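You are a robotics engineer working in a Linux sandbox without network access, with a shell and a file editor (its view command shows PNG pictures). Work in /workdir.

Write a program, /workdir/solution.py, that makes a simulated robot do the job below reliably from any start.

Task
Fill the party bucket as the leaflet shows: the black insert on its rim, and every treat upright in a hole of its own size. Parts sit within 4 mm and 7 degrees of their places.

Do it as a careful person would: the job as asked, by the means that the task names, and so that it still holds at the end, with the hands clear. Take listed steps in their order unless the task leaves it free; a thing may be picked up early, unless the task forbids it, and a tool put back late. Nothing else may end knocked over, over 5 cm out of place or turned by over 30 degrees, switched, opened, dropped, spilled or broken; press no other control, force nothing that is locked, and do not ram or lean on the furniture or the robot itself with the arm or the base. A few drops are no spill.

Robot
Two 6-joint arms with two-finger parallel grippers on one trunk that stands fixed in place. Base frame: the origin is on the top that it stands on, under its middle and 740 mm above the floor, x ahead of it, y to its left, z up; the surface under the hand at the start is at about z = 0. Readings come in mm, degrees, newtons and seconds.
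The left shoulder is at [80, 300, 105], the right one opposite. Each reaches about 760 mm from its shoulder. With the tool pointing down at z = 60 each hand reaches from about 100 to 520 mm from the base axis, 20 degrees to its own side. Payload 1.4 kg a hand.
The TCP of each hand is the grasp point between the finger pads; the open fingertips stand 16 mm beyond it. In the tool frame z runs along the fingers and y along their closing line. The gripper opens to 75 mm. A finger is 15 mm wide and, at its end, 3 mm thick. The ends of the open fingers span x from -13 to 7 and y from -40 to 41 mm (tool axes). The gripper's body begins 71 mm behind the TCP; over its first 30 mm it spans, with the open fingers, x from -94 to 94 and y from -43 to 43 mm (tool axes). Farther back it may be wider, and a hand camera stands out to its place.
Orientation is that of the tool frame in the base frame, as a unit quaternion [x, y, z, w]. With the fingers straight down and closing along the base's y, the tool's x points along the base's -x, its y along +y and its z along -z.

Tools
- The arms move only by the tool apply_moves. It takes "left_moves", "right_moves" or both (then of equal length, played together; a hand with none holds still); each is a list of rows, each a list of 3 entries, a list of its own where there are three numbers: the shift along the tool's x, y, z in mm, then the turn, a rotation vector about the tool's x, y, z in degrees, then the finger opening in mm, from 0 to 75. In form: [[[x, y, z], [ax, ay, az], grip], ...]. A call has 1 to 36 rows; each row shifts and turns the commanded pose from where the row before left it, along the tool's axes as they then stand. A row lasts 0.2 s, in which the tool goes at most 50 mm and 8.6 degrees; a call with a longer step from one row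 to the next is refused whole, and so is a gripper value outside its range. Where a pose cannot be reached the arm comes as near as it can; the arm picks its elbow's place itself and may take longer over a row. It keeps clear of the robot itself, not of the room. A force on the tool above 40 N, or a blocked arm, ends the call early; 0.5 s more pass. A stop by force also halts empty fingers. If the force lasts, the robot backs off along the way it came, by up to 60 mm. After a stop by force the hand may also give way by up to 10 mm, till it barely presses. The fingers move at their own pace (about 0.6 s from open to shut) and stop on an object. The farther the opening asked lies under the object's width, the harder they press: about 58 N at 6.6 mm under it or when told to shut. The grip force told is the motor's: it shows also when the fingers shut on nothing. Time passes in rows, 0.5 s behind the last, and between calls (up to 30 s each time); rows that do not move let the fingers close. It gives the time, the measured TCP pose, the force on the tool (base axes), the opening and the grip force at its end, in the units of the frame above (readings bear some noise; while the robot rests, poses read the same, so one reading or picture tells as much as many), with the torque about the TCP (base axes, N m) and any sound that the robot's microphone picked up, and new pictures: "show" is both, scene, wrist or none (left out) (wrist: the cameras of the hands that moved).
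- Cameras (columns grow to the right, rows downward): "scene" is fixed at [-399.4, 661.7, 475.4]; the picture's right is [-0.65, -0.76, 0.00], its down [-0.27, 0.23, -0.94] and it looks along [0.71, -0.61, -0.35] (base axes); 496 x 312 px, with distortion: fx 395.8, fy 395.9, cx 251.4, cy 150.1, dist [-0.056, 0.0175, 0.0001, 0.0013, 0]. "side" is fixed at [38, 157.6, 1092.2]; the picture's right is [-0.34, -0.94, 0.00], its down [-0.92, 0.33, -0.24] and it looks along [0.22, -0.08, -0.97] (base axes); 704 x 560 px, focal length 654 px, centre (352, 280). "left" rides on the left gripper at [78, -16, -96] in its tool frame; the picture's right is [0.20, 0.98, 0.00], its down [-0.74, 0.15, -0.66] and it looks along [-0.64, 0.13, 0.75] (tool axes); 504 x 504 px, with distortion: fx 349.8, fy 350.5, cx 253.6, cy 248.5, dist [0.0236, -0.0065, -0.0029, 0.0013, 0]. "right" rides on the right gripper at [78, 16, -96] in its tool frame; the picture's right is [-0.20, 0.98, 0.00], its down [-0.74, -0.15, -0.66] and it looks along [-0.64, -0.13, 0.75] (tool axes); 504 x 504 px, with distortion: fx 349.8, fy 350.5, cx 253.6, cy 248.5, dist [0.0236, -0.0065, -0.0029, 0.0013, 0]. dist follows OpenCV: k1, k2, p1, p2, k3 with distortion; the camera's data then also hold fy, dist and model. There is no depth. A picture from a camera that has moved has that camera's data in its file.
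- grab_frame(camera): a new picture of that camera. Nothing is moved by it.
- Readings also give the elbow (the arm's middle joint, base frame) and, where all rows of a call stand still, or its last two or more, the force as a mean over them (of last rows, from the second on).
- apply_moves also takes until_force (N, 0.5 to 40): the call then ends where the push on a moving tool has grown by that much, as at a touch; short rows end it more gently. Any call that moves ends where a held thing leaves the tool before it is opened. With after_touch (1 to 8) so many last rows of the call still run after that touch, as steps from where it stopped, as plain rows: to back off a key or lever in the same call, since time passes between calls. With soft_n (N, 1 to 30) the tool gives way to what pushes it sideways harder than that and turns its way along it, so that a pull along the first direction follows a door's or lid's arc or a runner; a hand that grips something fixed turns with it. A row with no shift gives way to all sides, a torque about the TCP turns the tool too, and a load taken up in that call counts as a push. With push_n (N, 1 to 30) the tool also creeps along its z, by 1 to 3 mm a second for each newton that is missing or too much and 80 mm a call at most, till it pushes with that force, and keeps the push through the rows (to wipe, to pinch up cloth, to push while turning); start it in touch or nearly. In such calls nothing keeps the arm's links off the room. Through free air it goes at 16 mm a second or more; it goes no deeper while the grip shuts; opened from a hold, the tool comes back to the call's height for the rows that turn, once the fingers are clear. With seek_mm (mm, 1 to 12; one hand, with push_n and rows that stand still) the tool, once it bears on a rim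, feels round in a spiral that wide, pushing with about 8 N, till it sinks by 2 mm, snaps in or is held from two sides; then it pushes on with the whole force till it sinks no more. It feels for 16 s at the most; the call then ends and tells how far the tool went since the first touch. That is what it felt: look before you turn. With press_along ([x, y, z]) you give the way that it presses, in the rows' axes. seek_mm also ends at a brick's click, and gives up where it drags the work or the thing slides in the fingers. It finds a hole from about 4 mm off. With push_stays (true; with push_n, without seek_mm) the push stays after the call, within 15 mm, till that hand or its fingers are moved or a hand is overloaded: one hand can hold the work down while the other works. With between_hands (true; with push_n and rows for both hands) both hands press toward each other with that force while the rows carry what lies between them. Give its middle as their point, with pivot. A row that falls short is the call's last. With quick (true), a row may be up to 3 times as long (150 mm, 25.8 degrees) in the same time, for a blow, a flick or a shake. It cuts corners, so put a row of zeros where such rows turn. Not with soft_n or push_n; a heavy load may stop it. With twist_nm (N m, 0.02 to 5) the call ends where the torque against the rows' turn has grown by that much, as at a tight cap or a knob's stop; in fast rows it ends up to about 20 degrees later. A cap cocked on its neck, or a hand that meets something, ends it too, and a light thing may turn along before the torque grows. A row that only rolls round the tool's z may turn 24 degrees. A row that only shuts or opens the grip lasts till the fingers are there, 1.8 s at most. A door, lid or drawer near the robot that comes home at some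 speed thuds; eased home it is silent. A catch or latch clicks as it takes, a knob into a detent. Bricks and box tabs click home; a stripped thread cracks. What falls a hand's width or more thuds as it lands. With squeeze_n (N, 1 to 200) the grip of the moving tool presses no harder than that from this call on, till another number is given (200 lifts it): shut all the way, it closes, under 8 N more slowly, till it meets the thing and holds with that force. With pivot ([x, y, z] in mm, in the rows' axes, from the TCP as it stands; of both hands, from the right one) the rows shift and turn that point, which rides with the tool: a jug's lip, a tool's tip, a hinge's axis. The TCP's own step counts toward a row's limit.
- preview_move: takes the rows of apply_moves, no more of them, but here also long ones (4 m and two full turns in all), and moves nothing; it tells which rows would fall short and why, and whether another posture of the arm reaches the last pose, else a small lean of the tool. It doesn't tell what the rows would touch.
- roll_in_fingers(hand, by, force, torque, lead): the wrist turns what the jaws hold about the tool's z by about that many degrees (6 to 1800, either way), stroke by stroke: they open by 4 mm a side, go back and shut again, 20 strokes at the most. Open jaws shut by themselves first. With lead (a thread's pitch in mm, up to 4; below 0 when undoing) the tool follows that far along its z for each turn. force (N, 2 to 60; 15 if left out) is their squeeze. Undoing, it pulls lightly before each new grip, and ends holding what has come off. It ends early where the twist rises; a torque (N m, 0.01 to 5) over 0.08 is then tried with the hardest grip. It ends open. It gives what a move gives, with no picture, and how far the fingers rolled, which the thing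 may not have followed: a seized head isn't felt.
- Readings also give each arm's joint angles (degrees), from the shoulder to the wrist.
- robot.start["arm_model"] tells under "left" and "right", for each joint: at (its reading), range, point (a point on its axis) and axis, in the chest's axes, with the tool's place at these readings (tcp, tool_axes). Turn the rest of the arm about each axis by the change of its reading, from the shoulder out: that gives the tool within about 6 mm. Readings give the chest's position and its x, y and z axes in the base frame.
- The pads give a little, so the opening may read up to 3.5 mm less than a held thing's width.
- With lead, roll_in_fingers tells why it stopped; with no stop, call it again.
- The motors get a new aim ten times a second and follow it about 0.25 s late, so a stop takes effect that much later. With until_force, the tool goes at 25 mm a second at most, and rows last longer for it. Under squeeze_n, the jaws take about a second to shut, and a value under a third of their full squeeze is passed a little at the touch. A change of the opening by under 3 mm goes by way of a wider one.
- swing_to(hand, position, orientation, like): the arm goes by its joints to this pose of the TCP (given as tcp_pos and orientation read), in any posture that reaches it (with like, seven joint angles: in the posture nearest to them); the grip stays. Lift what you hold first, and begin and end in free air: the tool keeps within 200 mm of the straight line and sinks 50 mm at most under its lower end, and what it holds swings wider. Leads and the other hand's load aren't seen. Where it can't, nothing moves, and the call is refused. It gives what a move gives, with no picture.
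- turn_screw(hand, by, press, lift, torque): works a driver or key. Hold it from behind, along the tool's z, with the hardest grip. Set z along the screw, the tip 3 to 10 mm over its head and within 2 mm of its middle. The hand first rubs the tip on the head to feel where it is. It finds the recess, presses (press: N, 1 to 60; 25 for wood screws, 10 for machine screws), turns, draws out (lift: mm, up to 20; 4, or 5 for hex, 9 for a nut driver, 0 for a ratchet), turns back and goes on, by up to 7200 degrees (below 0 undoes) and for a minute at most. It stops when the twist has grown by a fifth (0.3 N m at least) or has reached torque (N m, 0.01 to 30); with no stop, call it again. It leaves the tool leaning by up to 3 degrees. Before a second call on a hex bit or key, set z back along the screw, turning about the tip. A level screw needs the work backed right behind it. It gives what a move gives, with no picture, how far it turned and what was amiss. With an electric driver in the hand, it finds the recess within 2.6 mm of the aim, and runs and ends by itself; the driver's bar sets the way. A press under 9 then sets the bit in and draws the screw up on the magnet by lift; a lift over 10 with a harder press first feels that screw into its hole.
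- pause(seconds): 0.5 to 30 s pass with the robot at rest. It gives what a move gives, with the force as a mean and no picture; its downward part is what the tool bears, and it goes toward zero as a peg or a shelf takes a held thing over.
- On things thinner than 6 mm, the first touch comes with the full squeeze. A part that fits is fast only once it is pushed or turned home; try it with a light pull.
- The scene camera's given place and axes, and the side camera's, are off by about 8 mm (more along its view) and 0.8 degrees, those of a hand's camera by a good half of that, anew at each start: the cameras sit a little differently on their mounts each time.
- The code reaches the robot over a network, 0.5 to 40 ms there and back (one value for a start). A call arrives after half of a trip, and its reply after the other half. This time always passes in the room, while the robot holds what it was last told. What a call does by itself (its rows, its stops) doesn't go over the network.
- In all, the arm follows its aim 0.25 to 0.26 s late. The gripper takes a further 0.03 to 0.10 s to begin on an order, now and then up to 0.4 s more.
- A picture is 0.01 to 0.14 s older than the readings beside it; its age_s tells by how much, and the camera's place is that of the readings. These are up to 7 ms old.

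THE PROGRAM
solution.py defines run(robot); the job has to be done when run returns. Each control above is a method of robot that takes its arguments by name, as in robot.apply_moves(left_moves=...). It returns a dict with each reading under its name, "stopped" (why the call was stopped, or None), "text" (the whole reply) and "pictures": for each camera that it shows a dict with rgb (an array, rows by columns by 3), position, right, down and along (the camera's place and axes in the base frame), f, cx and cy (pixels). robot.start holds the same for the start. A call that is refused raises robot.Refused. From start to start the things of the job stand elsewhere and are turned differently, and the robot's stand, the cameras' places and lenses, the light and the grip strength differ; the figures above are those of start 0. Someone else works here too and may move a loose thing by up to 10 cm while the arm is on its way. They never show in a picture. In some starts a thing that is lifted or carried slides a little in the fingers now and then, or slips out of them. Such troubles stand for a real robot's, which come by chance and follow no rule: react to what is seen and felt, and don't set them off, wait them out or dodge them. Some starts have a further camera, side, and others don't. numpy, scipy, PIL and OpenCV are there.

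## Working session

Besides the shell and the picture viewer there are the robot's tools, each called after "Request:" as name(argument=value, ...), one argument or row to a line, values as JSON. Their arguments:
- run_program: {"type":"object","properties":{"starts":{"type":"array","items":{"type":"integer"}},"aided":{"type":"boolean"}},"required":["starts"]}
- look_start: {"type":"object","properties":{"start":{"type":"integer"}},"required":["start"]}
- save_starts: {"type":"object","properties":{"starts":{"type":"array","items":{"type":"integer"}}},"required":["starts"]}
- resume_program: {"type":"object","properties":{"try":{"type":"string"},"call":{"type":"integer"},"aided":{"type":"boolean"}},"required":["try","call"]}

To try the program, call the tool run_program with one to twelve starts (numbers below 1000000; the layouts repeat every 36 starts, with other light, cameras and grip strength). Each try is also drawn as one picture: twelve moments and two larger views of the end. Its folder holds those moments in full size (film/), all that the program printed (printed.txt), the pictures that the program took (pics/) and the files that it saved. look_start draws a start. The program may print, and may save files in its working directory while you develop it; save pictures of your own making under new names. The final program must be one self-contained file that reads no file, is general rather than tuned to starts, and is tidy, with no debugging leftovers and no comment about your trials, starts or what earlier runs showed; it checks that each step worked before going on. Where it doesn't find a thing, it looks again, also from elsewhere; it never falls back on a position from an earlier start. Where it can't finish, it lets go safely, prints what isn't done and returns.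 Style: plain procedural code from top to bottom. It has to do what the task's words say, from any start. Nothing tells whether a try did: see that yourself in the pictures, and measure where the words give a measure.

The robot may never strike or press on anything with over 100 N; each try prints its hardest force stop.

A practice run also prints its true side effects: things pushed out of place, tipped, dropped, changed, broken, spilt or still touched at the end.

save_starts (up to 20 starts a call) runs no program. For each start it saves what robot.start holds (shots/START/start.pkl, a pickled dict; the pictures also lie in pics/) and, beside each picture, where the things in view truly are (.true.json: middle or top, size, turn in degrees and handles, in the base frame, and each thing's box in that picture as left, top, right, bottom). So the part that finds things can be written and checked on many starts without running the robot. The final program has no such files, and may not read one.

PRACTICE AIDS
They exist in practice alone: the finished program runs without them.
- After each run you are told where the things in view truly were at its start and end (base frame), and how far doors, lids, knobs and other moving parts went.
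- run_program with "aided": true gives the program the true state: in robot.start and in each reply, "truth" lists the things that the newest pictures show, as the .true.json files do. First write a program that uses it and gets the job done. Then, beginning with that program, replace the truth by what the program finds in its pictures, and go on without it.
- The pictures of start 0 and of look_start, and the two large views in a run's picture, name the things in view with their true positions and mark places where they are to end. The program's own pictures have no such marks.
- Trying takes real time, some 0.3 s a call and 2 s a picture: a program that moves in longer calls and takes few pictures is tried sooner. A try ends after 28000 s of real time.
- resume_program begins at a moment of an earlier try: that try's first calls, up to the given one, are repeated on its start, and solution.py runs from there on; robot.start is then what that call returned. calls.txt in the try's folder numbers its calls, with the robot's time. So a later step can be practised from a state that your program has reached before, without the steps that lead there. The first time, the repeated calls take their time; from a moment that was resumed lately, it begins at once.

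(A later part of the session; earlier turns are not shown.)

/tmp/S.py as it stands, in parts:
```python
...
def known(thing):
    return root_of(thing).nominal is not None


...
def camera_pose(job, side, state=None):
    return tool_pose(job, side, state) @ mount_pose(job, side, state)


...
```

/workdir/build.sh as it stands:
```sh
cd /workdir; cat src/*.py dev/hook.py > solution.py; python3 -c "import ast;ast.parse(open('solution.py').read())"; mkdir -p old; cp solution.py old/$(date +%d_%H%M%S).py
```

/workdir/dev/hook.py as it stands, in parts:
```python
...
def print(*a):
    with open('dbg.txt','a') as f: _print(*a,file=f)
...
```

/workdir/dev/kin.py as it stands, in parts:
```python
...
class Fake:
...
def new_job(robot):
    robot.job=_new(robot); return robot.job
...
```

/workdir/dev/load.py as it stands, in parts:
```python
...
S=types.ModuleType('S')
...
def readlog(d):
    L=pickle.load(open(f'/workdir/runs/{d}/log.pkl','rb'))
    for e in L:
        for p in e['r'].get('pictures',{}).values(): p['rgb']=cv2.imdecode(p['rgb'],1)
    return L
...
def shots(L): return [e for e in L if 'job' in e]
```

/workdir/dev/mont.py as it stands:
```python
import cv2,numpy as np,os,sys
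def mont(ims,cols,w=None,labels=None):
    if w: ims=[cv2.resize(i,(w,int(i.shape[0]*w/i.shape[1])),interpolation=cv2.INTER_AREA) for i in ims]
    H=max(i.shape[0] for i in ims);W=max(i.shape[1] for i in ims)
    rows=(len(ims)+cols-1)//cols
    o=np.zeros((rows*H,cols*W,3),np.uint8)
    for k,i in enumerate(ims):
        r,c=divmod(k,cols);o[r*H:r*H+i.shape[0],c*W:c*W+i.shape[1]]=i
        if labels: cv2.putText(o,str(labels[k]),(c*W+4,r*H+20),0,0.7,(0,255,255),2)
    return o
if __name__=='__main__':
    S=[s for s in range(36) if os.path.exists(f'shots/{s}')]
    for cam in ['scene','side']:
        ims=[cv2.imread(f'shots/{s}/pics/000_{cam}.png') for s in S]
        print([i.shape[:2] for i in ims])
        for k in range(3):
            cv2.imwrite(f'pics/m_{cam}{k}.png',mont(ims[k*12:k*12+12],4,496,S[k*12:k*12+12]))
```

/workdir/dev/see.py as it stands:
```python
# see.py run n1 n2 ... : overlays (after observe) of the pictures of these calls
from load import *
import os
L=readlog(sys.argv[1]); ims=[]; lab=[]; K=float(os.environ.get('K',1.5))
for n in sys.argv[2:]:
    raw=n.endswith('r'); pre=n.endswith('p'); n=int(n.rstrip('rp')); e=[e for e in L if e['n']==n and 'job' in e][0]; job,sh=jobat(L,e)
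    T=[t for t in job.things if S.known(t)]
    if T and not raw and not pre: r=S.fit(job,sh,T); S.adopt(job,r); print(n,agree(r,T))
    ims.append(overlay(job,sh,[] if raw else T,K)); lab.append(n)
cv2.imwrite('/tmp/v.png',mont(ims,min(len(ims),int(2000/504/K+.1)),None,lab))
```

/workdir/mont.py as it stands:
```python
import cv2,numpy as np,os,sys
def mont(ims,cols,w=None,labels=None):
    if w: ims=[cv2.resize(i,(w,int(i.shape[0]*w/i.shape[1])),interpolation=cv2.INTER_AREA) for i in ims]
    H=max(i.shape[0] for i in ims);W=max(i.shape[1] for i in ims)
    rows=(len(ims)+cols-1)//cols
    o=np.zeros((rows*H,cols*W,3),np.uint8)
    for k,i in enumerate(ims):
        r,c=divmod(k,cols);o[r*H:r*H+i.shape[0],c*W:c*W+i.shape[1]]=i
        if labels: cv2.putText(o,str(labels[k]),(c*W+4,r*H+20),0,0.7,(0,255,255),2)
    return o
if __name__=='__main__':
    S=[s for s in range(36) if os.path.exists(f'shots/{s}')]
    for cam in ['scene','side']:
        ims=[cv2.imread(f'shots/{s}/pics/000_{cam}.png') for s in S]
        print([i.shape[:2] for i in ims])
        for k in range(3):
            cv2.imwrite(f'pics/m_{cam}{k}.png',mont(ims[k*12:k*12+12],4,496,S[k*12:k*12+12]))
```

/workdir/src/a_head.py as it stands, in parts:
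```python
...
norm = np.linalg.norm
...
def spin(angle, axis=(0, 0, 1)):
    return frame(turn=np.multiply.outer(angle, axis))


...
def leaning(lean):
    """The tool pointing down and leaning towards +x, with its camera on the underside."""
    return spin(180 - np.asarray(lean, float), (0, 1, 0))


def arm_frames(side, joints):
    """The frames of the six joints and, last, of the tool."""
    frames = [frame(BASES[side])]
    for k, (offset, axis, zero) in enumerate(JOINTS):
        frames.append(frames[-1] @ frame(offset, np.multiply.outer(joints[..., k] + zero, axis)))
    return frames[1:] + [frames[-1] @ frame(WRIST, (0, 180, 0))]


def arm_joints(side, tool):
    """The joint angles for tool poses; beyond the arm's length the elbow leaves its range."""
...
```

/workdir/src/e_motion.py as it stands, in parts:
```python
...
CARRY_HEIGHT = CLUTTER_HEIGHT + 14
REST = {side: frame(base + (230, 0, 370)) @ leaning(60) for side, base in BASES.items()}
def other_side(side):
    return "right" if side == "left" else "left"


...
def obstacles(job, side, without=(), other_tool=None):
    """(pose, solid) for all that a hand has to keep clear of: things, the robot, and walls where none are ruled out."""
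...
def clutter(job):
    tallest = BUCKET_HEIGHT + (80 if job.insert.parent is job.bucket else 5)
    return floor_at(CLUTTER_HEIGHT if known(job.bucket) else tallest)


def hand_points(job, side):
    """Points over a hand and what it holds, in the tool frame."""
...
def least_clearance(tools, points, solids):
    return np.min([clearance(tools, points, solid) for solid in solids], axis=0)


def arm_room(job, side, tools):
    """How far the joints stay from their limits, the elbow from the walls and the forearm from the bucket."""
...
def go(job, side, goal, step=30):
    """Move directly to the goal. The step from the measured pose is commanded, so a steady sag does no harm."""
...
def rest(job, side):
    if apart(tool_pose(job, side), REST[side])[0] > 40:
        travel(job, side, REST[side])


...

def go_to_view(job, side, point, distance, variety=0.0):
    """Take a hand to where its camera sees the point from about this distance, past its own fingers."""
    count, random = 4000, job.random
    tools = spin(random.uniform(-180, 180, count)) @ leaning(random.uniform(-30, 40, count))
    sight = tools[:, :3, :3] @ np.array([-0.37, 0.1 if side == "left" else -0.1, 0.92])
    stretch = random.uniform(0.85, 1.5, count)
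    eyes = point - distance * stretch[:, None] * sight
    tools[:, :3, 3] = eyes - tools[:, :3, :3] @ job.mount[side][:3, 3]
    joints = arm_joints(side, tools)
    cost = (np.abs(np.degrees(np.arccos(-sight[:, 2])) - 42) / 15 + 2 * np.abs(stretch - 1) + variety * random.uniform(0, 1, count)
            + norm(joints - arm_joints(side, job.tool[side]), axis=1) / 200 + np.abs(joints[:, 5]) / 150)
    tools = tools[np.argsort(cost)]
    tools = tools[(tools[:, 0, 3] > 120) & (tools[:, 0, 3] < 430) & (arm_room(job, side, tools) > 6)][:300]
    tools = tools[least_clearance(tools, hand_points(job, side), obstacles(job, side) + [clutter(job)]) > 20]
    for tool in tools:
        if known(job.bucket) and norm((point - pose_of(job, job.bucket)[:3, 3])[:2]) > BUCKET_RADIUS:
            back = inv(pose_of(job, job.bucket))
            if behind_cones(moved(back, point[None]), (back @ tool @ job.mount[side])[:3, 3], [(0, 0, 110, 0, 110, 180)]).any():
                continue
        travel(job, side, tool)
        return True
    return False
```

```bash
cd /workdir; head -50 runs/013_start0/dbg.txt | cut -c1-200; tail -5 runs/013_start0/dbg.txt
```

```text
  [0] l fit fin141:0.89 s=1.6
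  [1] r fit fin140:0.99 s=1.7
[2] t=3 search
  [6] r fit blo156:0.92 s=3.2
  [6] r fit blo156:0.93 s=3.4
  [6] r fit buc84:0.44 s=0.3
  [6] r fit buc81:0.53 s=0.3
  [6] r fit buc106:0.35 s=0.2
  [6] r fit buc107:0.43 s=0.4
  [6] r fit buc116:0.26 s=0.4
  [6] r fit buc114:0.25 s=0.4
  [6] r fit ins99:0.28 s=0.7
  [6] r fit ins220:0.27/0.11 s=0.8
  [6] r fit ins67:0.31 s=1.2
  [6] r fit ins140:0.24/0.14 s=0.4
  [6] r fit ins61:0.07 s=0.4
  [6] r fit ins146:0.06/0.44 s=0.5
  [10] l fit blo145:1.00 s=2.6
  [10] l fit buc81:0.36 s=0.2
  [10] l fit buc82:0.33 s=0.2
  [10] l fit buc117:0.14 s=0.3
  [10] l fit buc116:0.18 s=0.5
  [10] l fit buc82:0.32 s=0.2
  [10] l fit buc84:0.30 s=0.2
  [10] l fit ins81:0.10 s=0.4
  [10] l fit ins179:0.13/0.14 s=0.6
  [10] l fit ins98:0.08 s=0.4
  [10] l fit ins194:0.08/0.20 s=0.6
  [10] l fit ins68:0.10 s=0.7
  [10] l fit ins170:0.12/0.16 s=0.4
  [14] r fit blo40:0.68 s=4.5
  [14] r fit buc128:0.63 s=0.8
  [14] r fit buc127:0.63 s=0.9
  [14] r fit ins61:0.31 s=0.5
  [14] r fit ins51:0.20 s=0.4
  [14] r fit ins57:0.44 s=0.5
  [14] r fit ins148:0.50/0.18 s=1.0
  [14] r fit ins69:0.12 s=0.3
  [14] r fit ins124:0.14/0.17 s=0.1
  [17] l fit buc46:0.89 s=1.6
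  [17] l fit ins80:0.26 s=0.6
  [17] l fit ins167:0.31/0.35 s=1.5
  [17] l fit ins102:0.25 s=0.4
  [17] l fit ins233:0.26/0.15 s=0.3
  [17] l fit ins103:0.09 s=0.4
  [17] l fit ins231:0.16/0.28 s=1.2
  [20] r fit blo79:0.85 s=4.9
  [20] r fit ins58:0.10 s=0.4
  [20] r fit ins156:0.11/0.20 s=0.7
  [20] r fit ins62:0.18 s=0.3
  [146] r fit ins156:0.22/0.04 s=0.1
  [146] r fit ins103:0.14 s=0.6
  [146] r fit ins228:0.17/0.06 s=0.5
not all of the bucket, the insert and the block were found
calls 148 t 416.9 real 294 cpu 110
```

```bash
cd /workdir/dev; export OMP_NUM_THREADS=1 OPENBLAS_NUM_THREADS=1; K=1 python3 see.py 013_start0 6r 10r 14r 17r 20r 24r 2>&1 | tail -3; python3 - <<'EOF'
from load import *
L=readlog('013_start0')
for e in shots(L)[:12]: s=list(e['r']['pictures'])[0]; print(e['n'],s,e['r'][s+'_tcp_pos'],e['r'][s+'_joint angles'],e['r']['pictures'][s]['position'],e['r']['pictures'][s]['along'])
EOF
```

```text
    raw=n.endswith('r'); pre=n.endswith('p'); n=int(n.rstrip('rp')); e=[e for e in L if e['n']==n and 'job' in e][0]; job,sh=jobat(L,e)
                                                                       ~~~~~~~~~~~~~~~~~~~~~~~~~~~~~~~~~~~~~~~~~~^^^
IndexError: list index out of range
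6 right [216.6, -225.6, 208.1] [17.8, -29.0, 0.0, 106.9, 81.4, 73.0, -37.8] [ 142.9 -313.2  258.6] [ 0.59  0.71 -0.39]
10 left [220.5, -0.8, 234.0] [61.9, 10.3, 0.0, 67.8, 80.6, 89.4, -1.7] [157.3  88.5 295.8] [ 0.51 -0.72 -0.47]
14 right [198.1, 1.9, 239.0] [66.5, 3.7, 0.0, 75.3, 75.1, 94.1, 7.5] [123.  -83.9 289.7] [ 0.6   0.7  -0.39]
17 left [276.8, 241.5, 204.1] [16.6, -20.1, 0.0, 103.3, 72.6, 95.0, 11.3] [163.7 233.6 259.8] [ 0.91  0.06 -0.42]
20 right [267.6, -270.9, 240.0] [7.4, -20.3, 0.0, 94.6, 80.8, 87.0, -8.8] [ 154.5 -285.7  293.2] [ 0.9   0.12 -0.41]
23 left [228.4, 224.0, 203.5] [17.2, -25.6, 0.0, 106.1, 80.7, 72.6, -39.9] [158.4 313.4 257.7] [ 0.56 -0.72 -0.41]
26 right [244.8, -220.7, 202.9] [16.3, -24.2, 0.0, 106.0, 78.8, 70.2, -50.2] [ 185.9 -319.4  250.8] [ 0.47  0.8  -0.37]
29 left [231.3, 4.2, 220.7] [59.8, 7.9, 0.0, 74.2, 75.5, 89.1, -3.0] [166.5  94.1 280.2] [ 0.52 -0.72 -0.45]
32 right [196.3, 34.3, 205.5] [70.6, 5.1, 0.0, 82.8, 64.5, 101.2, 20.0] [105.3 -39.6 249.3] [ 0.72  0.6  -0.34]
35 left [300.4, 272.9, 211.4] [5.9, -8.9, 0.0, 92.1, 80.6, 85.1, -16.2] [198.6 297.8 281.3] [ 0.82 -0.2  -0.53]
38 right [295.2, -245.4, 226.7] [13.7, -10.9, 0.0, 90.5, 80.3, 92.2, 4.9] [ 186.4 -243.5  288.9] [ 0.87 -0.01 -0.48]
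42 left [213.8, 227.1, 195.6] [15.9, -31.6, 0.0, 111.5, 78.6, 71.1, -38.4] [139.2 315.9 244. ] [ 0.6  -0.72 -0.36]
```

```bash
cd /workdir/dev; export OMP_NUM_THREADS=1 OPENBLAS_NUM_THREADS=1; K=1 python3 see.py 013_start0 6r 10r 14r 17r 20r 23r 26r 35r 2>&1 | tail -3; grep -n "fit" ../runs/013_start0/dbg.txt | grep "\[35\]"
```

```text
82:  [35] l fit buc70:0.89 s=0.4
83:  [35] l fit ins64:0.19 s=0.4
84:  [35] l fit ins171:0.12/0.23 s=0.4
85:  [35] l fit ins66:0.17 s=0.9
86:  [35] l fit ins179:0.23/0.20 s=0.4
87:  [35] l fit ins64:0.17 s=0.5
88:  [35] l fit ins174:0.25/0.28 s=0.2
```

View /tmp/v.png

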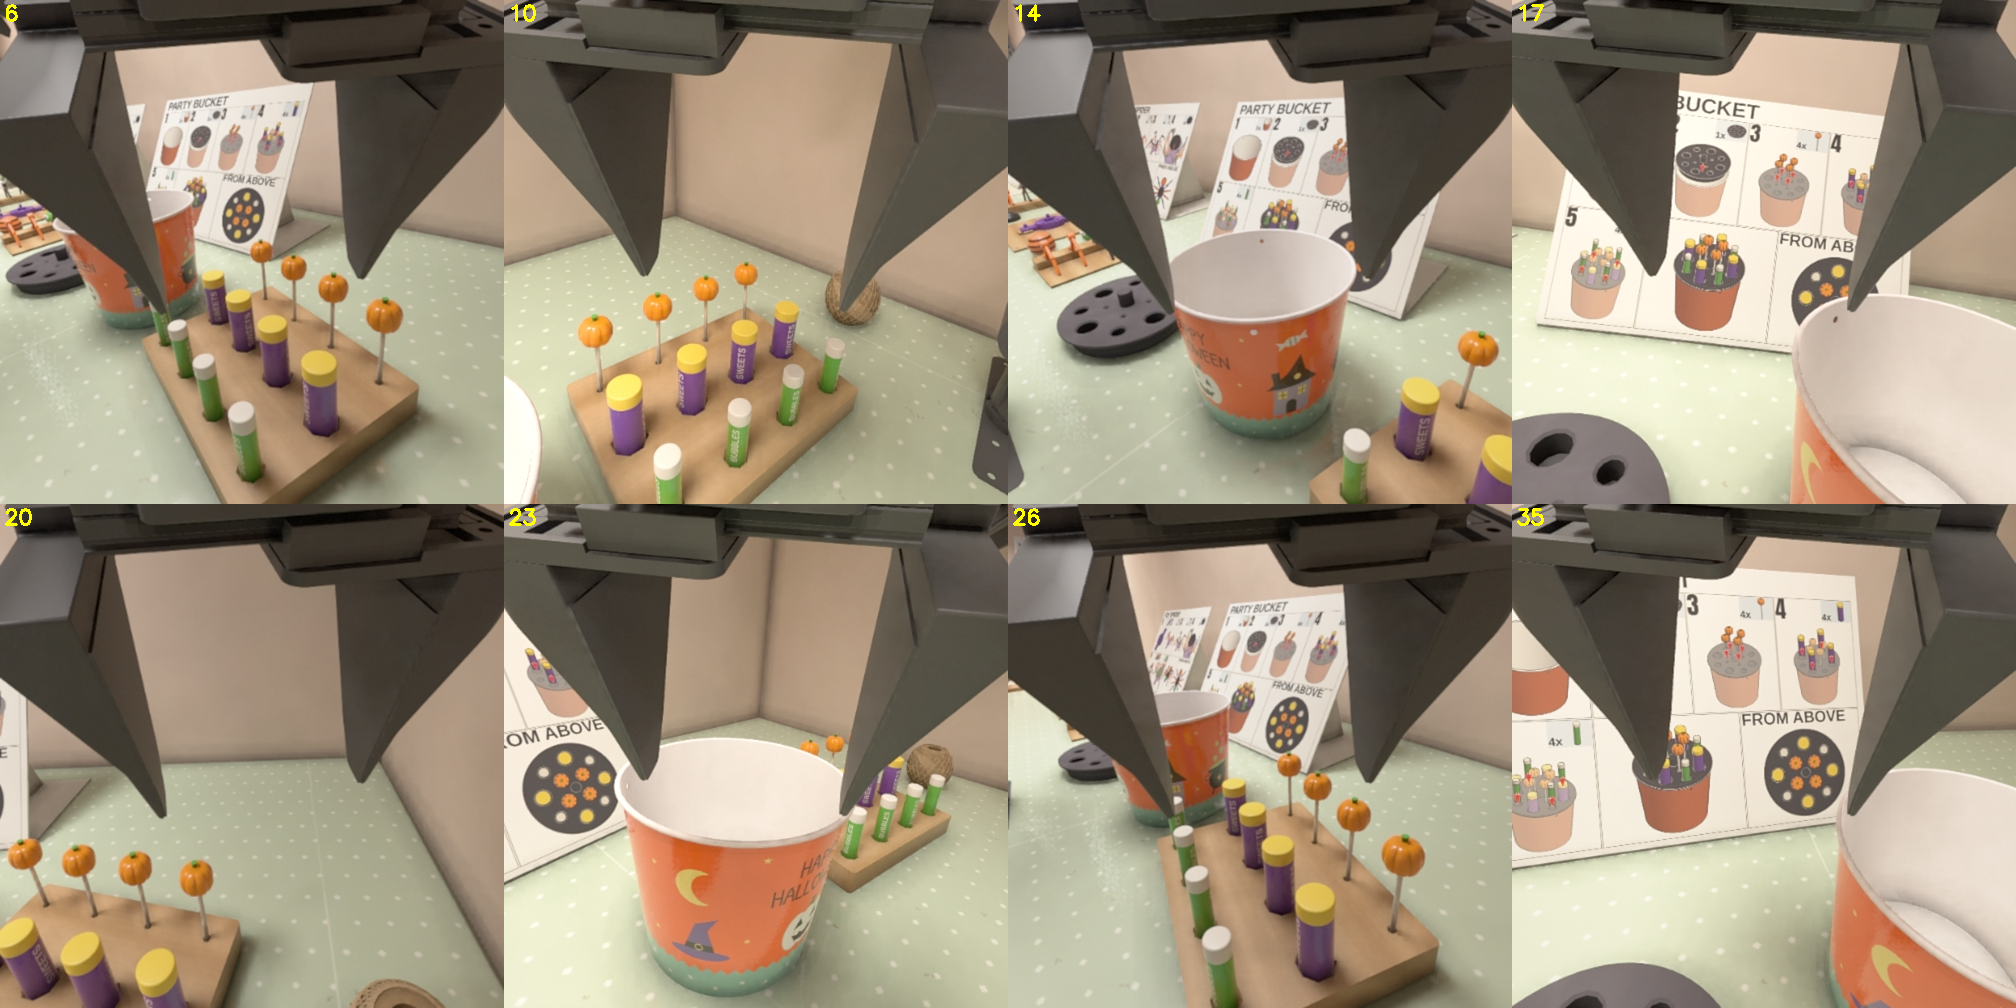

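```bash
cd /workdir; export OMP_NUM_THREADS=1 OPENBLAS_NUM_THREADS=1; python3 - <<'EOF'
p='src/e_motion.py'; s=open(p).read()
s=s.replace('''    count, random = 4000, job.random
    tools = spin(random.uniform(-180, 180, count)) @ leaning(random.uniform(-30, 40, count))
''','''    count, random = 15000, job.random
    tools = spin(random.uniform(-110, 110, count)) @ leaning(random.uniform(-10, 50, count)) @ spin(random.uniform(-100, 100, count))
''').replace("stretch = random.uniform(0.85, 1.5, count)","stretch = random.uniform(0.8, 1.6, count)").replace("[:300]","[:600]")
open(p,'w').write(s)
EOF
cd dev; cat > views.py <<'EOF'
from kin import *
f=Fake(); job=S.new_job(f)
for side in S.BASES:
    S.go(job,side,S.REST[side])
for side,x,y in S.SURVEY:
    S.rest(job,S.other_side(side)); t=time.time()
    ok=S.go_to_view(job,side,np.array([x,y,50.]),350); C=S.camera_pose(job,side); d=np.array([x,y,50.])-C[:3,3]
    print(side,x,y,ok,job.tool[side][:3,3],S.arm_joints(side,job.tool[side]).round(),'dist %.0f zenith %.0f az %.0f'%(S.norm(d),np.degrees(np.arccos(-d[2]/S.norm(d))),np.degrees(np.arctan2(d[1],d[0]))),'%.1f'%(time.time()-t))
EOF
python3 views.py
```

```text
left 290 130.0 True [200.52 194.49 219.4 ] [-15. -29. 107.  81. -19.  17.] dist 319 zenith 41 az -24 0.1
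right 290 -130.0 True [ 227.37 -192.48  200.68] [ 17. -22. 106.  77.  18.  -2.] dist 290 zenith 41 az 33 0.1
left 290 370.0 True [202.51 319.19 193.11] [ -6. -35. 113.  81.  15.   9.] dist 292 zenith 47 az 25 0.1
right 290 -370.0 False [ 290. -300.  370.] [  0. -31.  83.  67.  -0.  -0.] dist 334 zenith 27 az -35 0.1
left 290 -100.0 True [243.61  15.77 238.27] [-45.   8.  73.  78. -21.  17.] dist 343 zenith 41 az -57 0.3
right 290 100.0 True [261.87 -44.56 238.96] [ 34.   8.  77.  79.  34. -14.] dist 356 zenith 42 az 66 0.3
left 190 150.0 False [290. 300. 370.] [ -0. -31.  83.  67.   0.   0.] dist 329 zenith 24 az -80 0.1
right 190 -150.0 False [ 290. -300.  370.] [ -0. -31.  83.  67.   0.   0.] dist 328 zenith 24 az 80 0.1
left 220 450.0 False [290. 300. 370.] [ -0. -31.  83.  67.   0.   0.] dist 347 zenith 30 az 72 0.1
right 220 -450.0 False [ 290. -300.  370.] [ -0. -31.  83.  67.   0.   0.] dist 346 zenith 30 az -73 0.1
left 390 250.0 True [280.54 254.45 225.06] [-11. -15.  94.  80.  -0.   2.] dist 324 zenith 42 az -2 0.3
right 390 -250.0 True [ 261.09 -280.01  232.76] [ -2. -21.  97.  82.  12.   8.] dist 342 zenith 45 az 9 0.2
```

```bash
cd /workdir; export OMP_NUM_THREADS=1 OPENBLAS_NUM_THREADS=1; python3 - <<'EOF'
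p='src/e_motion.py'; s=open(p).read()
a=s.index('def go_to_view(')
s=s[:a]+'''def go_to_view(job, side, point, distance, variety=0.0):
    """Take a hand to where its camera best sees the point from about this distance, past its own fingers."""
    joints = job.random.uniform((-80, -38, 60, 35, -45, -100), (80, 40, 150, 82, 45, 100), (40000, 6))
    tools = arm_frames(side, joints)[-1]
    sight = point - (tools @ job.mount[side])[:, :3, 3]
    far = norm(sight, axis=1)
    sight /= far[:, None]
    aside = norm(sight - tools[:, :3, :3] @ np.array([-0.37, 0.1 if side == "left" else -0.1, 0.92]), axis=1)
    cost = (60 * aside ** 2 + np.abs(np.degrees(np.arccos(-sight[:, 2])) - 42) / 15 + 3 * np.abs(far / distance - 1)
            + norm(joints - arm_joints(side, job.tool[side]), axis=1) / 200 + variety * job.random.uniform(0, 1, len(far)))
    tools = tools[np.argsort(cost)[:(aside < 0.4).sum()]]
    tools = tools[(tools[:, 0, 3] > 120) & (tools[:, 0, 3] < 400) & (tools[:, 2, 3] > CARRY_HEIGHT)]
    tools = tools[arm_room(job, side, tools) > 6][:600]
    tools = tools[least_clearance(tools, hand_points(job, side), obstacles(job, side) + [clutter(job)]) > 20]
'''+s[s.index("    for tool in tools:\n        if known(job.bucket) and norm((point"):]
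open(p,'w').write(s)
EOF
cd dev; sed -i "s/,'%.1f'%(time.time()-t))/,'px',S.project(types.SimpleNamespace(lens=L0['pictures'][side]),S.moved(S.inv(C),np.array([[x,y,50.]])))[0].round(),'%.1f'%(time.time()-t))/" views.py; python3 views.py
```

```text
left 290 130.0 True [247.27 236.87 204.64] [-10. -26. 107.  80. -23. -62.] dist 307 zenith 49 az -66 px [241. 114.] 0.4
right 290 -130.0 True [ 232.26 -133.7   196.31] [ 46. -10.  97.  77.  -7. -15.] dist 268 zenith 37 az 14 px [227. 112.] 0.2
left 290 370.0 True [251.67 270.29 196.28] [-14. -26. 108.  78.  17.  45.] dist 293 zenith 47 az 54 px [339. 130.] 0.2
right 290 -370.0 True [ 232.92 -311.51  203.73] [ 14. -30. 110.  78. -17.   6.] dist 276 zenith 42 az -22 px [219.  65.] 0.2
left 290 -100.0 True [219.27  73.43 221.72] [-28. -20. 114.  54. -39.  40.] dist 371 zenith 49 az -56 px [259. 123.] 0.2
right 290 100.0 True [259.28 -60.28 209.47] [ 30.  -5.  99.  62.  35. -21.] dist 340 zenith 48 az 64 px [265. 108.] 0.3
left 190 150.0 True [207.39 178.78 204.26] [-13. -25. 110.  80. -22.  35.] dist 259 zenith 16 az -24 px [337.  76.] 0.2
right 190 -150.0 True [ 213.45 -221.94  192.52] [ 18. -23. 107.  82.   7. -10.] dist 246 zenith 27 az 48 px [328.   2.] 0.2
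left 220 450.0 True [260.14 288.86 203.41] [ -2. -38. 116.  75.  14.  94.] dist 348 zenith 48 az 95 px [328. 262.] 0.3
right 220 -450.0 False [ 290. -300.  370.] [  0. -31.  83.  67.  -0.  -0.] dist 346 zenith 30 az -73 px [-172. -183.] 0.2
left 390 250.0 True [267.09 277.41 217.59] [ -1. -22. 102.  77.  -8.  -6.] dist 327 zenith 47 az -8 px [252. 130.] 0.2
right 390 -250.0 True [ 315.25 -206.06  211.68] [ 23.  -5.  89.  80. -16. -49.] dist 296 zenith 42 az -33 px [246. 113.] 0.2
```

```bash
cd /workdir; sh build.sh
```

```text
(no output)
```

Request:
run_program(
  starts=[0],
  aided=true,
)

```text
start 0: the program ran to its end; ended at 158 s after 80 calls; force stops 0; side effects: treat insert is still touched; picture: runs/014_start0/film.png
truly, at the start (base frame, mm): party bucket middle [310.0, 128.0, 72.0], turned 179.0 degrees; treat insert middle [261.0, 354.0, 25.0], turned -80.0 degrees; sweet tube middle [325.0, -22.0, 45.0], turned 46.0 degrees; sweet tube middle [313.0, -79.0, 45.0], turned 83.0 degrees; sweet tube middle [302.0, -136.0, 45.0], turned 120.0 degrees; sweet tube middle [290.0, -192.0, 45.0], turned 157.0 degrees; bubble tube middle [262.0, -9.0, 43.0], turned -102.0 degrees; bubble tube middle [251.0, -66.0, 43.0], turned -65.0 degrees; bubble tube middle [239.0, -123.0, 43.0], turned -28.0 degrees; bubble tube middle [227.0, -180.0, 43.0], turned 9.0 degrees; pumpkin lollipop middle [387.0, -36.0, 54.0], turned -166.0 degrees; pumpkin lollipop middle [377.0, -93.0, 54.0], turned -129.0 degrees; pumpkin lollipop middle [366.0, -149.0, 54.0], turned -92.0 degrees; pumpkin lollipop middle [355.0, -205.0, 54.0], turned -55.0 degrees; ball of twine middle [271.0, -342.0, 36.0], turned -78.0 degrees; leaflet middle [581.0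, 288.0, 133.0], turned -86.0 degrees
truly, at the end (base frame, mm): party bucket middle [305.0, 125.0, 72.0], turned 179.0 degrees; treat insert middle [299.0, 298.0, 351.0], turned -103.0 degrees; sweet tube middle [325.0, -22.0, 45.0], turned 46.0 degrees; sweet tube middle [313.0, -79.0, 45.0], turned 83.0 degrees; sweet tube middle [302.0, -136.0, 45.0], turned 120.0 degrees; sweet tube middle [290.0, -192.0, 45.0], turned 157.0 degrees; bubble tube middle [262.0, -9.0, 43.0], turned -102.0 degrees; bubble tube middle [251.0, -66.0, 43.0], turned -65.0 degrees; bubble tube middle [239.0, -123.0, 43.0], turned -28.0 degrees; bubble tube middle [227.0, -180.0, 43.0], turned 9.0 degrees; pumpkin lollipop middle [387.0, -36.0, 54.0], turned -166.0 degrees; pumpkin lollipop middle [377.0, -93.0, 54.0], turned -129.0 degrees; pumpkin lollipop middle [366.0, -149.0, 54.0], turned -92.0 degrees; pumpkin lollipop middle [355.0, -205.0, 54.0], turned -55.0 degrees; ball of twine middle [271.0, -342.0, 36.0], turned -78.0 degrees; treat block middle [307.0, -107.0, 13.0], turned -102.0 degrees
```

```bash
cd /workdir; grep -v "fit \(buc\|ins\)[0-9]*:0.[0-4]" runs/014_start0/dbg.txt | cut -c1-200; cd dev; cat hist.py; cat v2.py
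```

```text
  [0] l fit fin141:0.89 s=1.6
  [1] r fit fin140:0.99 s=1.7
[2] t=3 search
  [5] l fit blo130:0.09 lol60:0.00 lol60:0.17 lol60:0.20 lol59:0.10 swe39:0.05 swe37:0.00 swe37:0.00 swe40:0.07 bub19:0.05 bub22:0.00 bub28:0.00 bub27:0.00 s=1.9
  [5] l fit blo128:0.08 lol59:0.00 lol60:0.17 lol60:0.22 lol59:0.12 swe39:0.08 swe36:0.00 swe37:0.00 swe38:0.08 bub16:0.31 bub23:0.00 bub27:0.00 bub27:0.00 s=2.0
  [5] l fit blo61:0.25 lol48:0.25 lol49:0.35 lol38:0.05 lol32:0.00 swe45:0.00 swe53:0.09 swe43:0.00 swe37:0.00 bub36:0.00 bub46:0.00 bub40:0.05 bub31:0.29 s=3.2
  [5] l fit blo59:0.31 lol48:0.27 lol48:0.38 lol41:0.05 lol32:0.00 swe44:0.00 swe53:0.11 swe43:0.00 swe37:0.00 bub35:0.00 bub46:0.00 bub40:0.07 bub33:0.27 s=3.2
  [5] l fit blo133:0.07 lol49:0.16 lol53:0.11 lol59:0.22 lol65:0.09 swe24:0.00 swe39:0.00 swe43:0.00 swe52:0.08 bub26:0.00 bub27:0.00 bub35:0.00 bub37:0.03 s=2.5
  [5] l fit blo131:0.08 lol48:0.19 lol54:0.11 lol59:0.20 lol64:0.14 swe23:0.09 swe39:0.00 swe46:0.02 swe52:0.08 bub26:0.00 bub29:0.00 bub34:0.00 bub37:0.11 s=3.3
  [5] l fit buc138:0.50 s=2.5
  [5] l fit buc144:0.51 s=2.3
  [8] r fit blo163:0.96 s=3.3
  [8] r fit blo163:0.94 s=3.4
  [11] l fit  s=0.0
  [11] l fit buc55:0.60 s=0.7
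  [11] l fit buc55:0.58 s=0.8
  [11] l fit ins88:1.00 s=0.6
  [11] l fit ins245:1.00/0.99 s=0.8
  [14] r fit blo62:0.95 s=3.4
  [14] r fit buc68:0.54 s=0.3
  [17] l fit blo156:0.75 s=3.4
  [20] r fit blo53:0.98 s=4.0
  [20] r fit buc127:0.54 s=1.2
  [20] r fit buc124:0.55 s=1.1
  [20] r fit buc43:0.53 s=0.4
  [24] l fit ins156:0.82/1.00 blo17:0.41 s=3.3
  [24] l fit ins156:0.84/1.00 s=2.3
  [24] l fit buc130:0.71 s=1.2
  [24] l fit buc130:0.76 s=0.8
[24] t=65 take left insert (array([259.68, 355.21,  46.76]), 'lean', 25, array([ 14., -27., 144.,  39.,   5.,  10.]))
  [27] l fit ins342:1.00/1.00 s=3.4
  [30] l fit ins428:1.00/1.00 s=2.3
[37] t=82 put_insert left
  [38] l fit ins476:0.82/0.98 s=0.2
  [42] r fit buc66:0.76 ins351:0.78/0.87 blo75:0.97 s=4.4
  [42] r fit  s=0.0
  [42] r fit  s=0.0
  [42] r fit buc65:0.62 s=0.3
  [42] r fit buc65:0.65 s=0.3
the bucket isn't where it was
[43] t=94 search
  [45] r fit ins285:0.86/0.90 blo39:0.85 s=3.2
  [45] r fit buc124:0.66 s=1.3
[45] t=96 put_insert left
  [46] l fit ins477:1.00/0.94 s=2.3
  [46] l fit ins477:1.00/0.94 s=1.7
  [50] r fit ins410:0.88/0.88 blo71:1.00 lol17:0.47 s=3.0
  [50] r fit buc82:0.52 s=1.1
  [50] r fit buc82:0.61 s=1.6
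above [-0.63  0.91 31.79] [  0.41   0.41 -37.72]
  [53] r fit ins388:0.81/0.86 blo71:1.00 s=4.3
  [53] r fit buc83:0.57 s=1.3
  [53] r fit buc83:0.58 s=1.7
above [-0.02 -0.74 28.37] [ -0.25   0.01 -37.58]
in [-2.69 -1.79 22.92] [ -0.83  -0.11 -37.71]
the insert didn't enter the bucket
[57] t=116 put_insert left
  [58] l fit ins476:0.98/0.93 s=2.0
  [62] r fit buc115:0.57 ins358:0.81/0.84 blo38:0.74 s=3.9
above [ 0.2   0.08 33.61] [  0.1   -0.19 -67.7 ]
  [64] r fit buc115:0.53 ins360:0.78/0.83 blo37:0.76 s=1.9
  [64] r fit ins360:0.78/0.83 blo37:0.76 s=1.8
  [64] r fit buc116:0.64 s=1.4
  [64] r fit buc116:0.66 s=1.4
above [-0.58  0.36 29.37] [  0.2   -0.01 -67.46]
in [ 0.64 -2.56 21.1 ] [ -0.63  -1.01 -67.71]
the insert didn't enter the bucket
[68] t=136 put_insert left
  [69] l fit ins475:1.00/0.94 s=1.9
  [73] r fit buc107:0.57 ins341:0.86/0.87 blo59:0.83 s=3.2
above [ 0.07 -1.07 33.45] [  0.26   0.05 -37.7 ]
  [75] r fit buc106:0.55 ins332:0.81/0.87 blo59:0.81 s=1.4
  [75] r fit ins332:0.81/0.87 blo59:0.81 s=1.3
  [75] r fit buc105:0.50 s=0.9
  [75] r fit buc106:0.67 s=1.5
above [-0.44 -0.03 27.82] [  0.31   0.12 -37.02]
in [-1.19 -1.85 22.77] [ -0.78  -0.83 -37.6 ]
the insert didn't enter the bucket
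calls 80 t 158.3 real 122 cpu 31
from load import *
L=readlog(sys.argv[1])
for e in shots(L):
    job,sh=jobat(L,e); sd=np.sqrt(np.diag(job.covariance))
    print(e['n'],sh.side[0],*[f"{t.kind[:3]} {S.pose_of(job,t)[:3,3]} ±{sd[t.state][:2]}" for t in job.things[:3] if S.known(t)],job.state[S.ARM_STATE[sh.side]:][:9])
from load import *
L=readlog(sys.argv[1]); E=shots(L)
ims=[cv2.rotate(cv2.cvtColor(list(e['r']['pictures'].values())[0]['rgb'],cv2.COLOR_RGB2BGR),cv2.ROTATE_180) for e in E]
ims=[cv2.putText(cv2.resize(i,(336,336),interpolation=cv2.INTER_AREA),f"{k} {list(e['r']['pictures'])[0][0]}",(5,20),0,.7,(0,255,0),2) for k,(i,e) in enumerate(zip(ims,E))]
while len(ims)%5: ims.append(ims[0]*0)
cv2.imwrite('/tmp/v.png',np.vstack([np.hstack(ims[k:k+5]) for k in range(0,len(ims),5)]))
```

```bash
cd /workdir/dev; export OMP_NUM_THREADS=1 OPENBLAS_NUM_THREADS=1; python3 hist.py 014_start0; python3 - <<'EOF'
from load import *
L=readlog('014_start0')
for e in L[46:68]: print(e['n'],e['by'][-4:-1],e['r']['left_wrist_force'],[(t['centre'],t['tilt']) for t in e['r'].get('truth',[]) if 'bucket' in t['name'] or 'insert' in t['name']])
EOF
K=2 python3 see.py 014_start0 5r 24 53 64
```

```text
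5 l [-0. -0. -0.  0. -0. -0.  0.  0. -0.]
8 r [-0. -0. -0.  0.  0. -0.  0. -0.  0.]
11 l blo [ 306.37 -102.41    0.  ] ±[11.67 11.01] [-0. -0. -0. -0. -0. -0. -0. -0. -0.]
14 r ins [269.87 354.6    0.  ] ±[11.52 10.98] blo [ 306.37 -102.41    0.  ] ±[11.67 11.01] [ 0.01  0.21  0.19  1.   -0.34  0.34  0.54  0.46 -1.66]
17 l ins [269.87 354.6    0.  ] ±[11.52 10.98] blo [ 303.1  -110.89    0.  ] ±[10.37 10.51] [ 0.   -0.22 -0.19 -1.9  -0.21  0.7  -0.34 -0.04 -0.8 ]
20 r ins [267.94 355.94  -0.01] ±[8.02 7.44] blo [ 305.32 -111.76    0.01] ±[7.57 7.13] [ 0.43 -0.49 -0.24  2.67 -0.74 -2.51  5.3  -3.05 -4.4 ]
24 l ins [264.24 356.66  -0.  ] ±[7.96 7.43] blo [ 305.56 -108.71   -0.  ] ±[7.52 7.12] [-0.7  -0.44 -0.23 -1.78  0.16  0.51 -6.09  2.81 -2.02]
27 l buc [308.74 128.89   0.  ] ±[7.2  7.29] ins [262.85 356.77  -0.02] ±[7.67 7.3 ] blo [ 305.68 -108.12    0.01] ±[7.32 6.93] [-0.59 -0.52 -0.35 -1.58  0.35  0.34 -6.24  2.14 -2.1 ]
30 l buc [307.85 129.1    0.  ] ±[7.1  7.27] ins [261.93 357.04  -0.06] ±[7.57 7.28] blo [ 304.92 -107.64    0.05] ±[7.28 6.89] [-0.54 -0.71 -0.05 -1.45  0.15  0.5  -5.47  1.72 -1.35]
38 l buc [308.32 128.86   0.  ] ±[7.09 7.27] ins [258.55 355.8   92.51] ±[2.15 2.15] blo [ 305.06 -108.16    0.05] ±[7.28 6.89] [-0.53 -0.59  0.25 -1.8   0.03  0.51 -5.65  2.21  0.01]
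42 r buc [308.33 128.86   0.  ] ±[7.09 7.27] ins [308.61 130.08 162.71] ±[0.23 0.19] blo [ 305.06 -108.16    0.05] ±[7.28 6.89] [ 0.19 -0.39  0.54  1.76 -0.32 -1.46  6.17 -1.51 -0.08]
45 r ins [310.63 129.23 203.01] ±[0.24 0.21] blo [ 306.35 -107.32    0.02] ±[7.27 6.87] [ 0.18  0.06  1.09  1.2  -0.26 -1.24  5.75 -1.02  2.62]
46 l buc [307.7  123.46   0.  ] ±[6.91 7.21] ins [310.62 128.24 203.39] ±[0.26 0.23] blo [ 306.24 -107.55    0.02] ±[7.15 6.77] [-0.5  -0.54  0.48 -2.02  0.03  0.56 -5.83  1.77  1.24]
50 r buc [307.64 123.3    0.  ] ±[6.91 7.21] ins [306.61 122.92 165.  ] ±[0.21 0.18] blo [ 306.23 -107.65    0.02] ±[7.15 6.77] [ 0.43  0.1   0.56  1.57 -0.34 -1.28  6.29 -1.04  1.18]
53 r buc [306.88 124.84   0.  ] ±[6.8  7.17] ins [306.34 125.92 151.3 ] ±[0.24 0.2 ] blo [ 306.59 -107.48    0.02] ±[7.04 6.68] [ 0.31  0.24  0.47  1.69 -0.29 -1.07  6.28 -1.04  0.89]
58 l buc [308.18 123.79   0.  ] ±[6.7  7.07] ins [306.96 123.44 176.16] ±[0.24 0.21] blo [ 307.05 -107.96   -0.  ] ±[6.93 6.6 ] [-0.48 -0.34  0.4  -2.07 -0.07  0.5  -5.51  1.62  1.28]
62 r buc [308.16 123.69   0.  ] ±[6.7  7.07] ins [308.79 123.47 163.95] ±[0.2  0.17] blo [ 307.08 -108.04    0.  ] ±[6.93 6.6 ] [ 0.22  0.29  0.47  1.66 -0.32 -1.07  6.13 -1.08  0.93]
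64 r buc [307.24 122.7   -0.01] ±[6.65 6.95] ins [307.72 123.26 152.9 ] ±[0.22 0.2 ] blo [ 307.33 -107.5     0.  ] ±[6.93 6.6 ] [ 0.08  0.4   0.12  1.74  0.02 -0.98  6.23 -1.18  0.78]
69 l buc [306.41 123.06   0.  ] ±[6.61 6.9 ] ins [306.46 120.12 176.22] ±[0.23 0.22] blo [ 307.6  -107.55   -0.01] ±[6.83 6.52] [-0.39 -0.32  0.56 -2.16 -0.15  0.51 -5.69  1.58  1.85]
73 r buc [306.39 122.96   0.  ] ±[6.61 6.9 ] ins [307.34 124.63 163.6 ] ±[0.2  0.18] blo [ 307.58 -107.61   -0.01] ±[6.83 6.52] [ 0.1   0.43  0.18  1.68  0.03 -0.94  6.41 -1.42  1.14]
75 r buc [305.31 121.15  -0.  ] ±[6.56 6.83] ins [305.15 120.31 152.84] ±[0.22 0.2 ] blo [ 307.51 -107.57   -0.01] ±[6.83 6.52] [ 0.06  0.44  0.15  1.8  -0.07 -0.95  6.39 -1.38  0.76]
46 ['put_insert', 'look', 'take_shot'] [-0.7, 0.3, -2.0] [([310.0, 128.0, 72.0], 0), ([310.0, 129.0, 227.0], 0)]
47 ['rest', 'travel', 'go'] [-0.6, 0.1, -0.3] [([310.0, 128.0, 72.0], 0), ([310.0, 129.0, 227.0], 0)]
48 ['put_insert', 'travel', 'go'] [3.8, -0.7, 1.4] [([310.0, 128.0, 72.0], 0), ([306.0, 123.0, 189.0], 0)]
49 ['go_to_view', 'travel', 'go'] [0.6, -1.0, 0.4] [([310.0, 128.0, 72.0], 0), ([306.0, 123.0, 189.0], 0)]
50 ['put_insert', 'look', 'take_shot'] [0.2, 0.3, 0.8] [([310.0, 128.0, 72.0], 0), ([306.0, 123.0, 189.0], 0)]
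51 ['put_insert', 'settle', 'go'] [2.0, -0.7, 1.0] [([310.0, 128.0, 72.0], 0), ([307.0, 124.0, 179.0], 1)]
52 ['put_insert', 'settle', 'go'] [-2.1, 2.1, -4.1] [([310.0, 128.0, 72.0], 0), ([305.0, 125.0, 176.0], 0)]
53 ['put_insert', 'look', 'take_shot'] [-1.5, 0.7, -1.4] [([310.0, 128.0, 72.0], 0), ([305.0, 125.0, 176.0], 0)]
54 ['put_insert', 'settle', 'go'] [0.4, 0.2, -0.3] [([310.0, 128.0, 72.0], 0), ([306.0, 123.0, 172.0], 0)]
55 ['g', 'put_insert', 'go'] [-0.5, 0.0, 3.3] [([309.0, 127.0, 73.0], 1), ([304.0, 122.0, 167.0], 1)]
56 ['run', 'rise', 'go'] [-0.7, 0.6, -1.7] [([308.0, 128.0, 72.0], 0), ([305.0, 124.0, 200.0], 0)]
57 ['run', 'rise', 'go'] [-0.4, 1.1, -1.3] [([308.0, 128.0, 72.0], 0), ([305.0, 124.0, 200.0], 0)]
58 ['put_insert', 'look', 'take_shot'] [-0.5, 0.8, -0.3] [([308.0, 128.0, 72.0], 0), ([305.0, 124.0, 200.0], 0)]
59 ['rest', 'travel', 'go'] [-1.0, -0.1, -0.7] [([308.0, 128.0, 72.0], 0), ([305.0, 123.0, 200.0], 0)]
60 ['put_insert', 'travel', 'go'] [0.1, -0.4, 1.0] [([308.0, 128.0, 72.0], 0), ([307.0, 123.0, 189.0], 1)]
61 ['go_to_view', 'travel', 'go'] [0.5, -0.4, -0.7] [([308.0, 128.0, 72.0], 0), ([307.0, 123.0, 189.0], 1)]
62 ['put_insert', 'look', 'take_shot'] [0.6, -0.6, 0.5] [([308.0, 128.0, 72.0], 0), ([307.0, 123.0, 189.0], 1)]
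63 ['put_insert', 'settle', 'go'] [2.4, -1.2, 2.3] [([308.0, 128.0, 72.0], 0), ([306.0, 124.0, 178.0], 0)]
64 ['put_insert', 'look', 'take_shot'] [1.3, -0.8, 0.3] [([308.0, 128.0, 72.0], 0), ([306.0, 124.0, 178.0], 0)]
65 ['put_insert', 'settle', 'go'] [-1.3, 0.1, -2.0] [([308.0, 128.0, 72.0], 0), ([305.0, 124.0, 174.0], 0)]
66 ['g', 'put_insert', 'go'] [1.0, -1.4, 3.0] [([307.0, 126.0, 73.0], 1), ([305.0, 121.0, 166.0], 1)]
67 ['run', 'rise', 'go'] [-2.2, 1.4, -1.0] [([306.0, 126.0, 72.0], 0), ([306.0, 122.0, 201.0], 1)]
24 ins156:0.82/1.00 blo17:0.41 s=3.3
53 buc84:0.33 ins388:0.81/0.86 blo71:1.00 lol19:0.63 lol32:0.88 lol8:1.00 swe43:0.95 swe24:0.83 bub38:0.95 s=4.4
64 buc115:0.53 ins360:0.78/0.83 blo37:0.76 lol17:1.00 swe10:1.00 bub38:0.82 bub36:0.89 s=1.9
```

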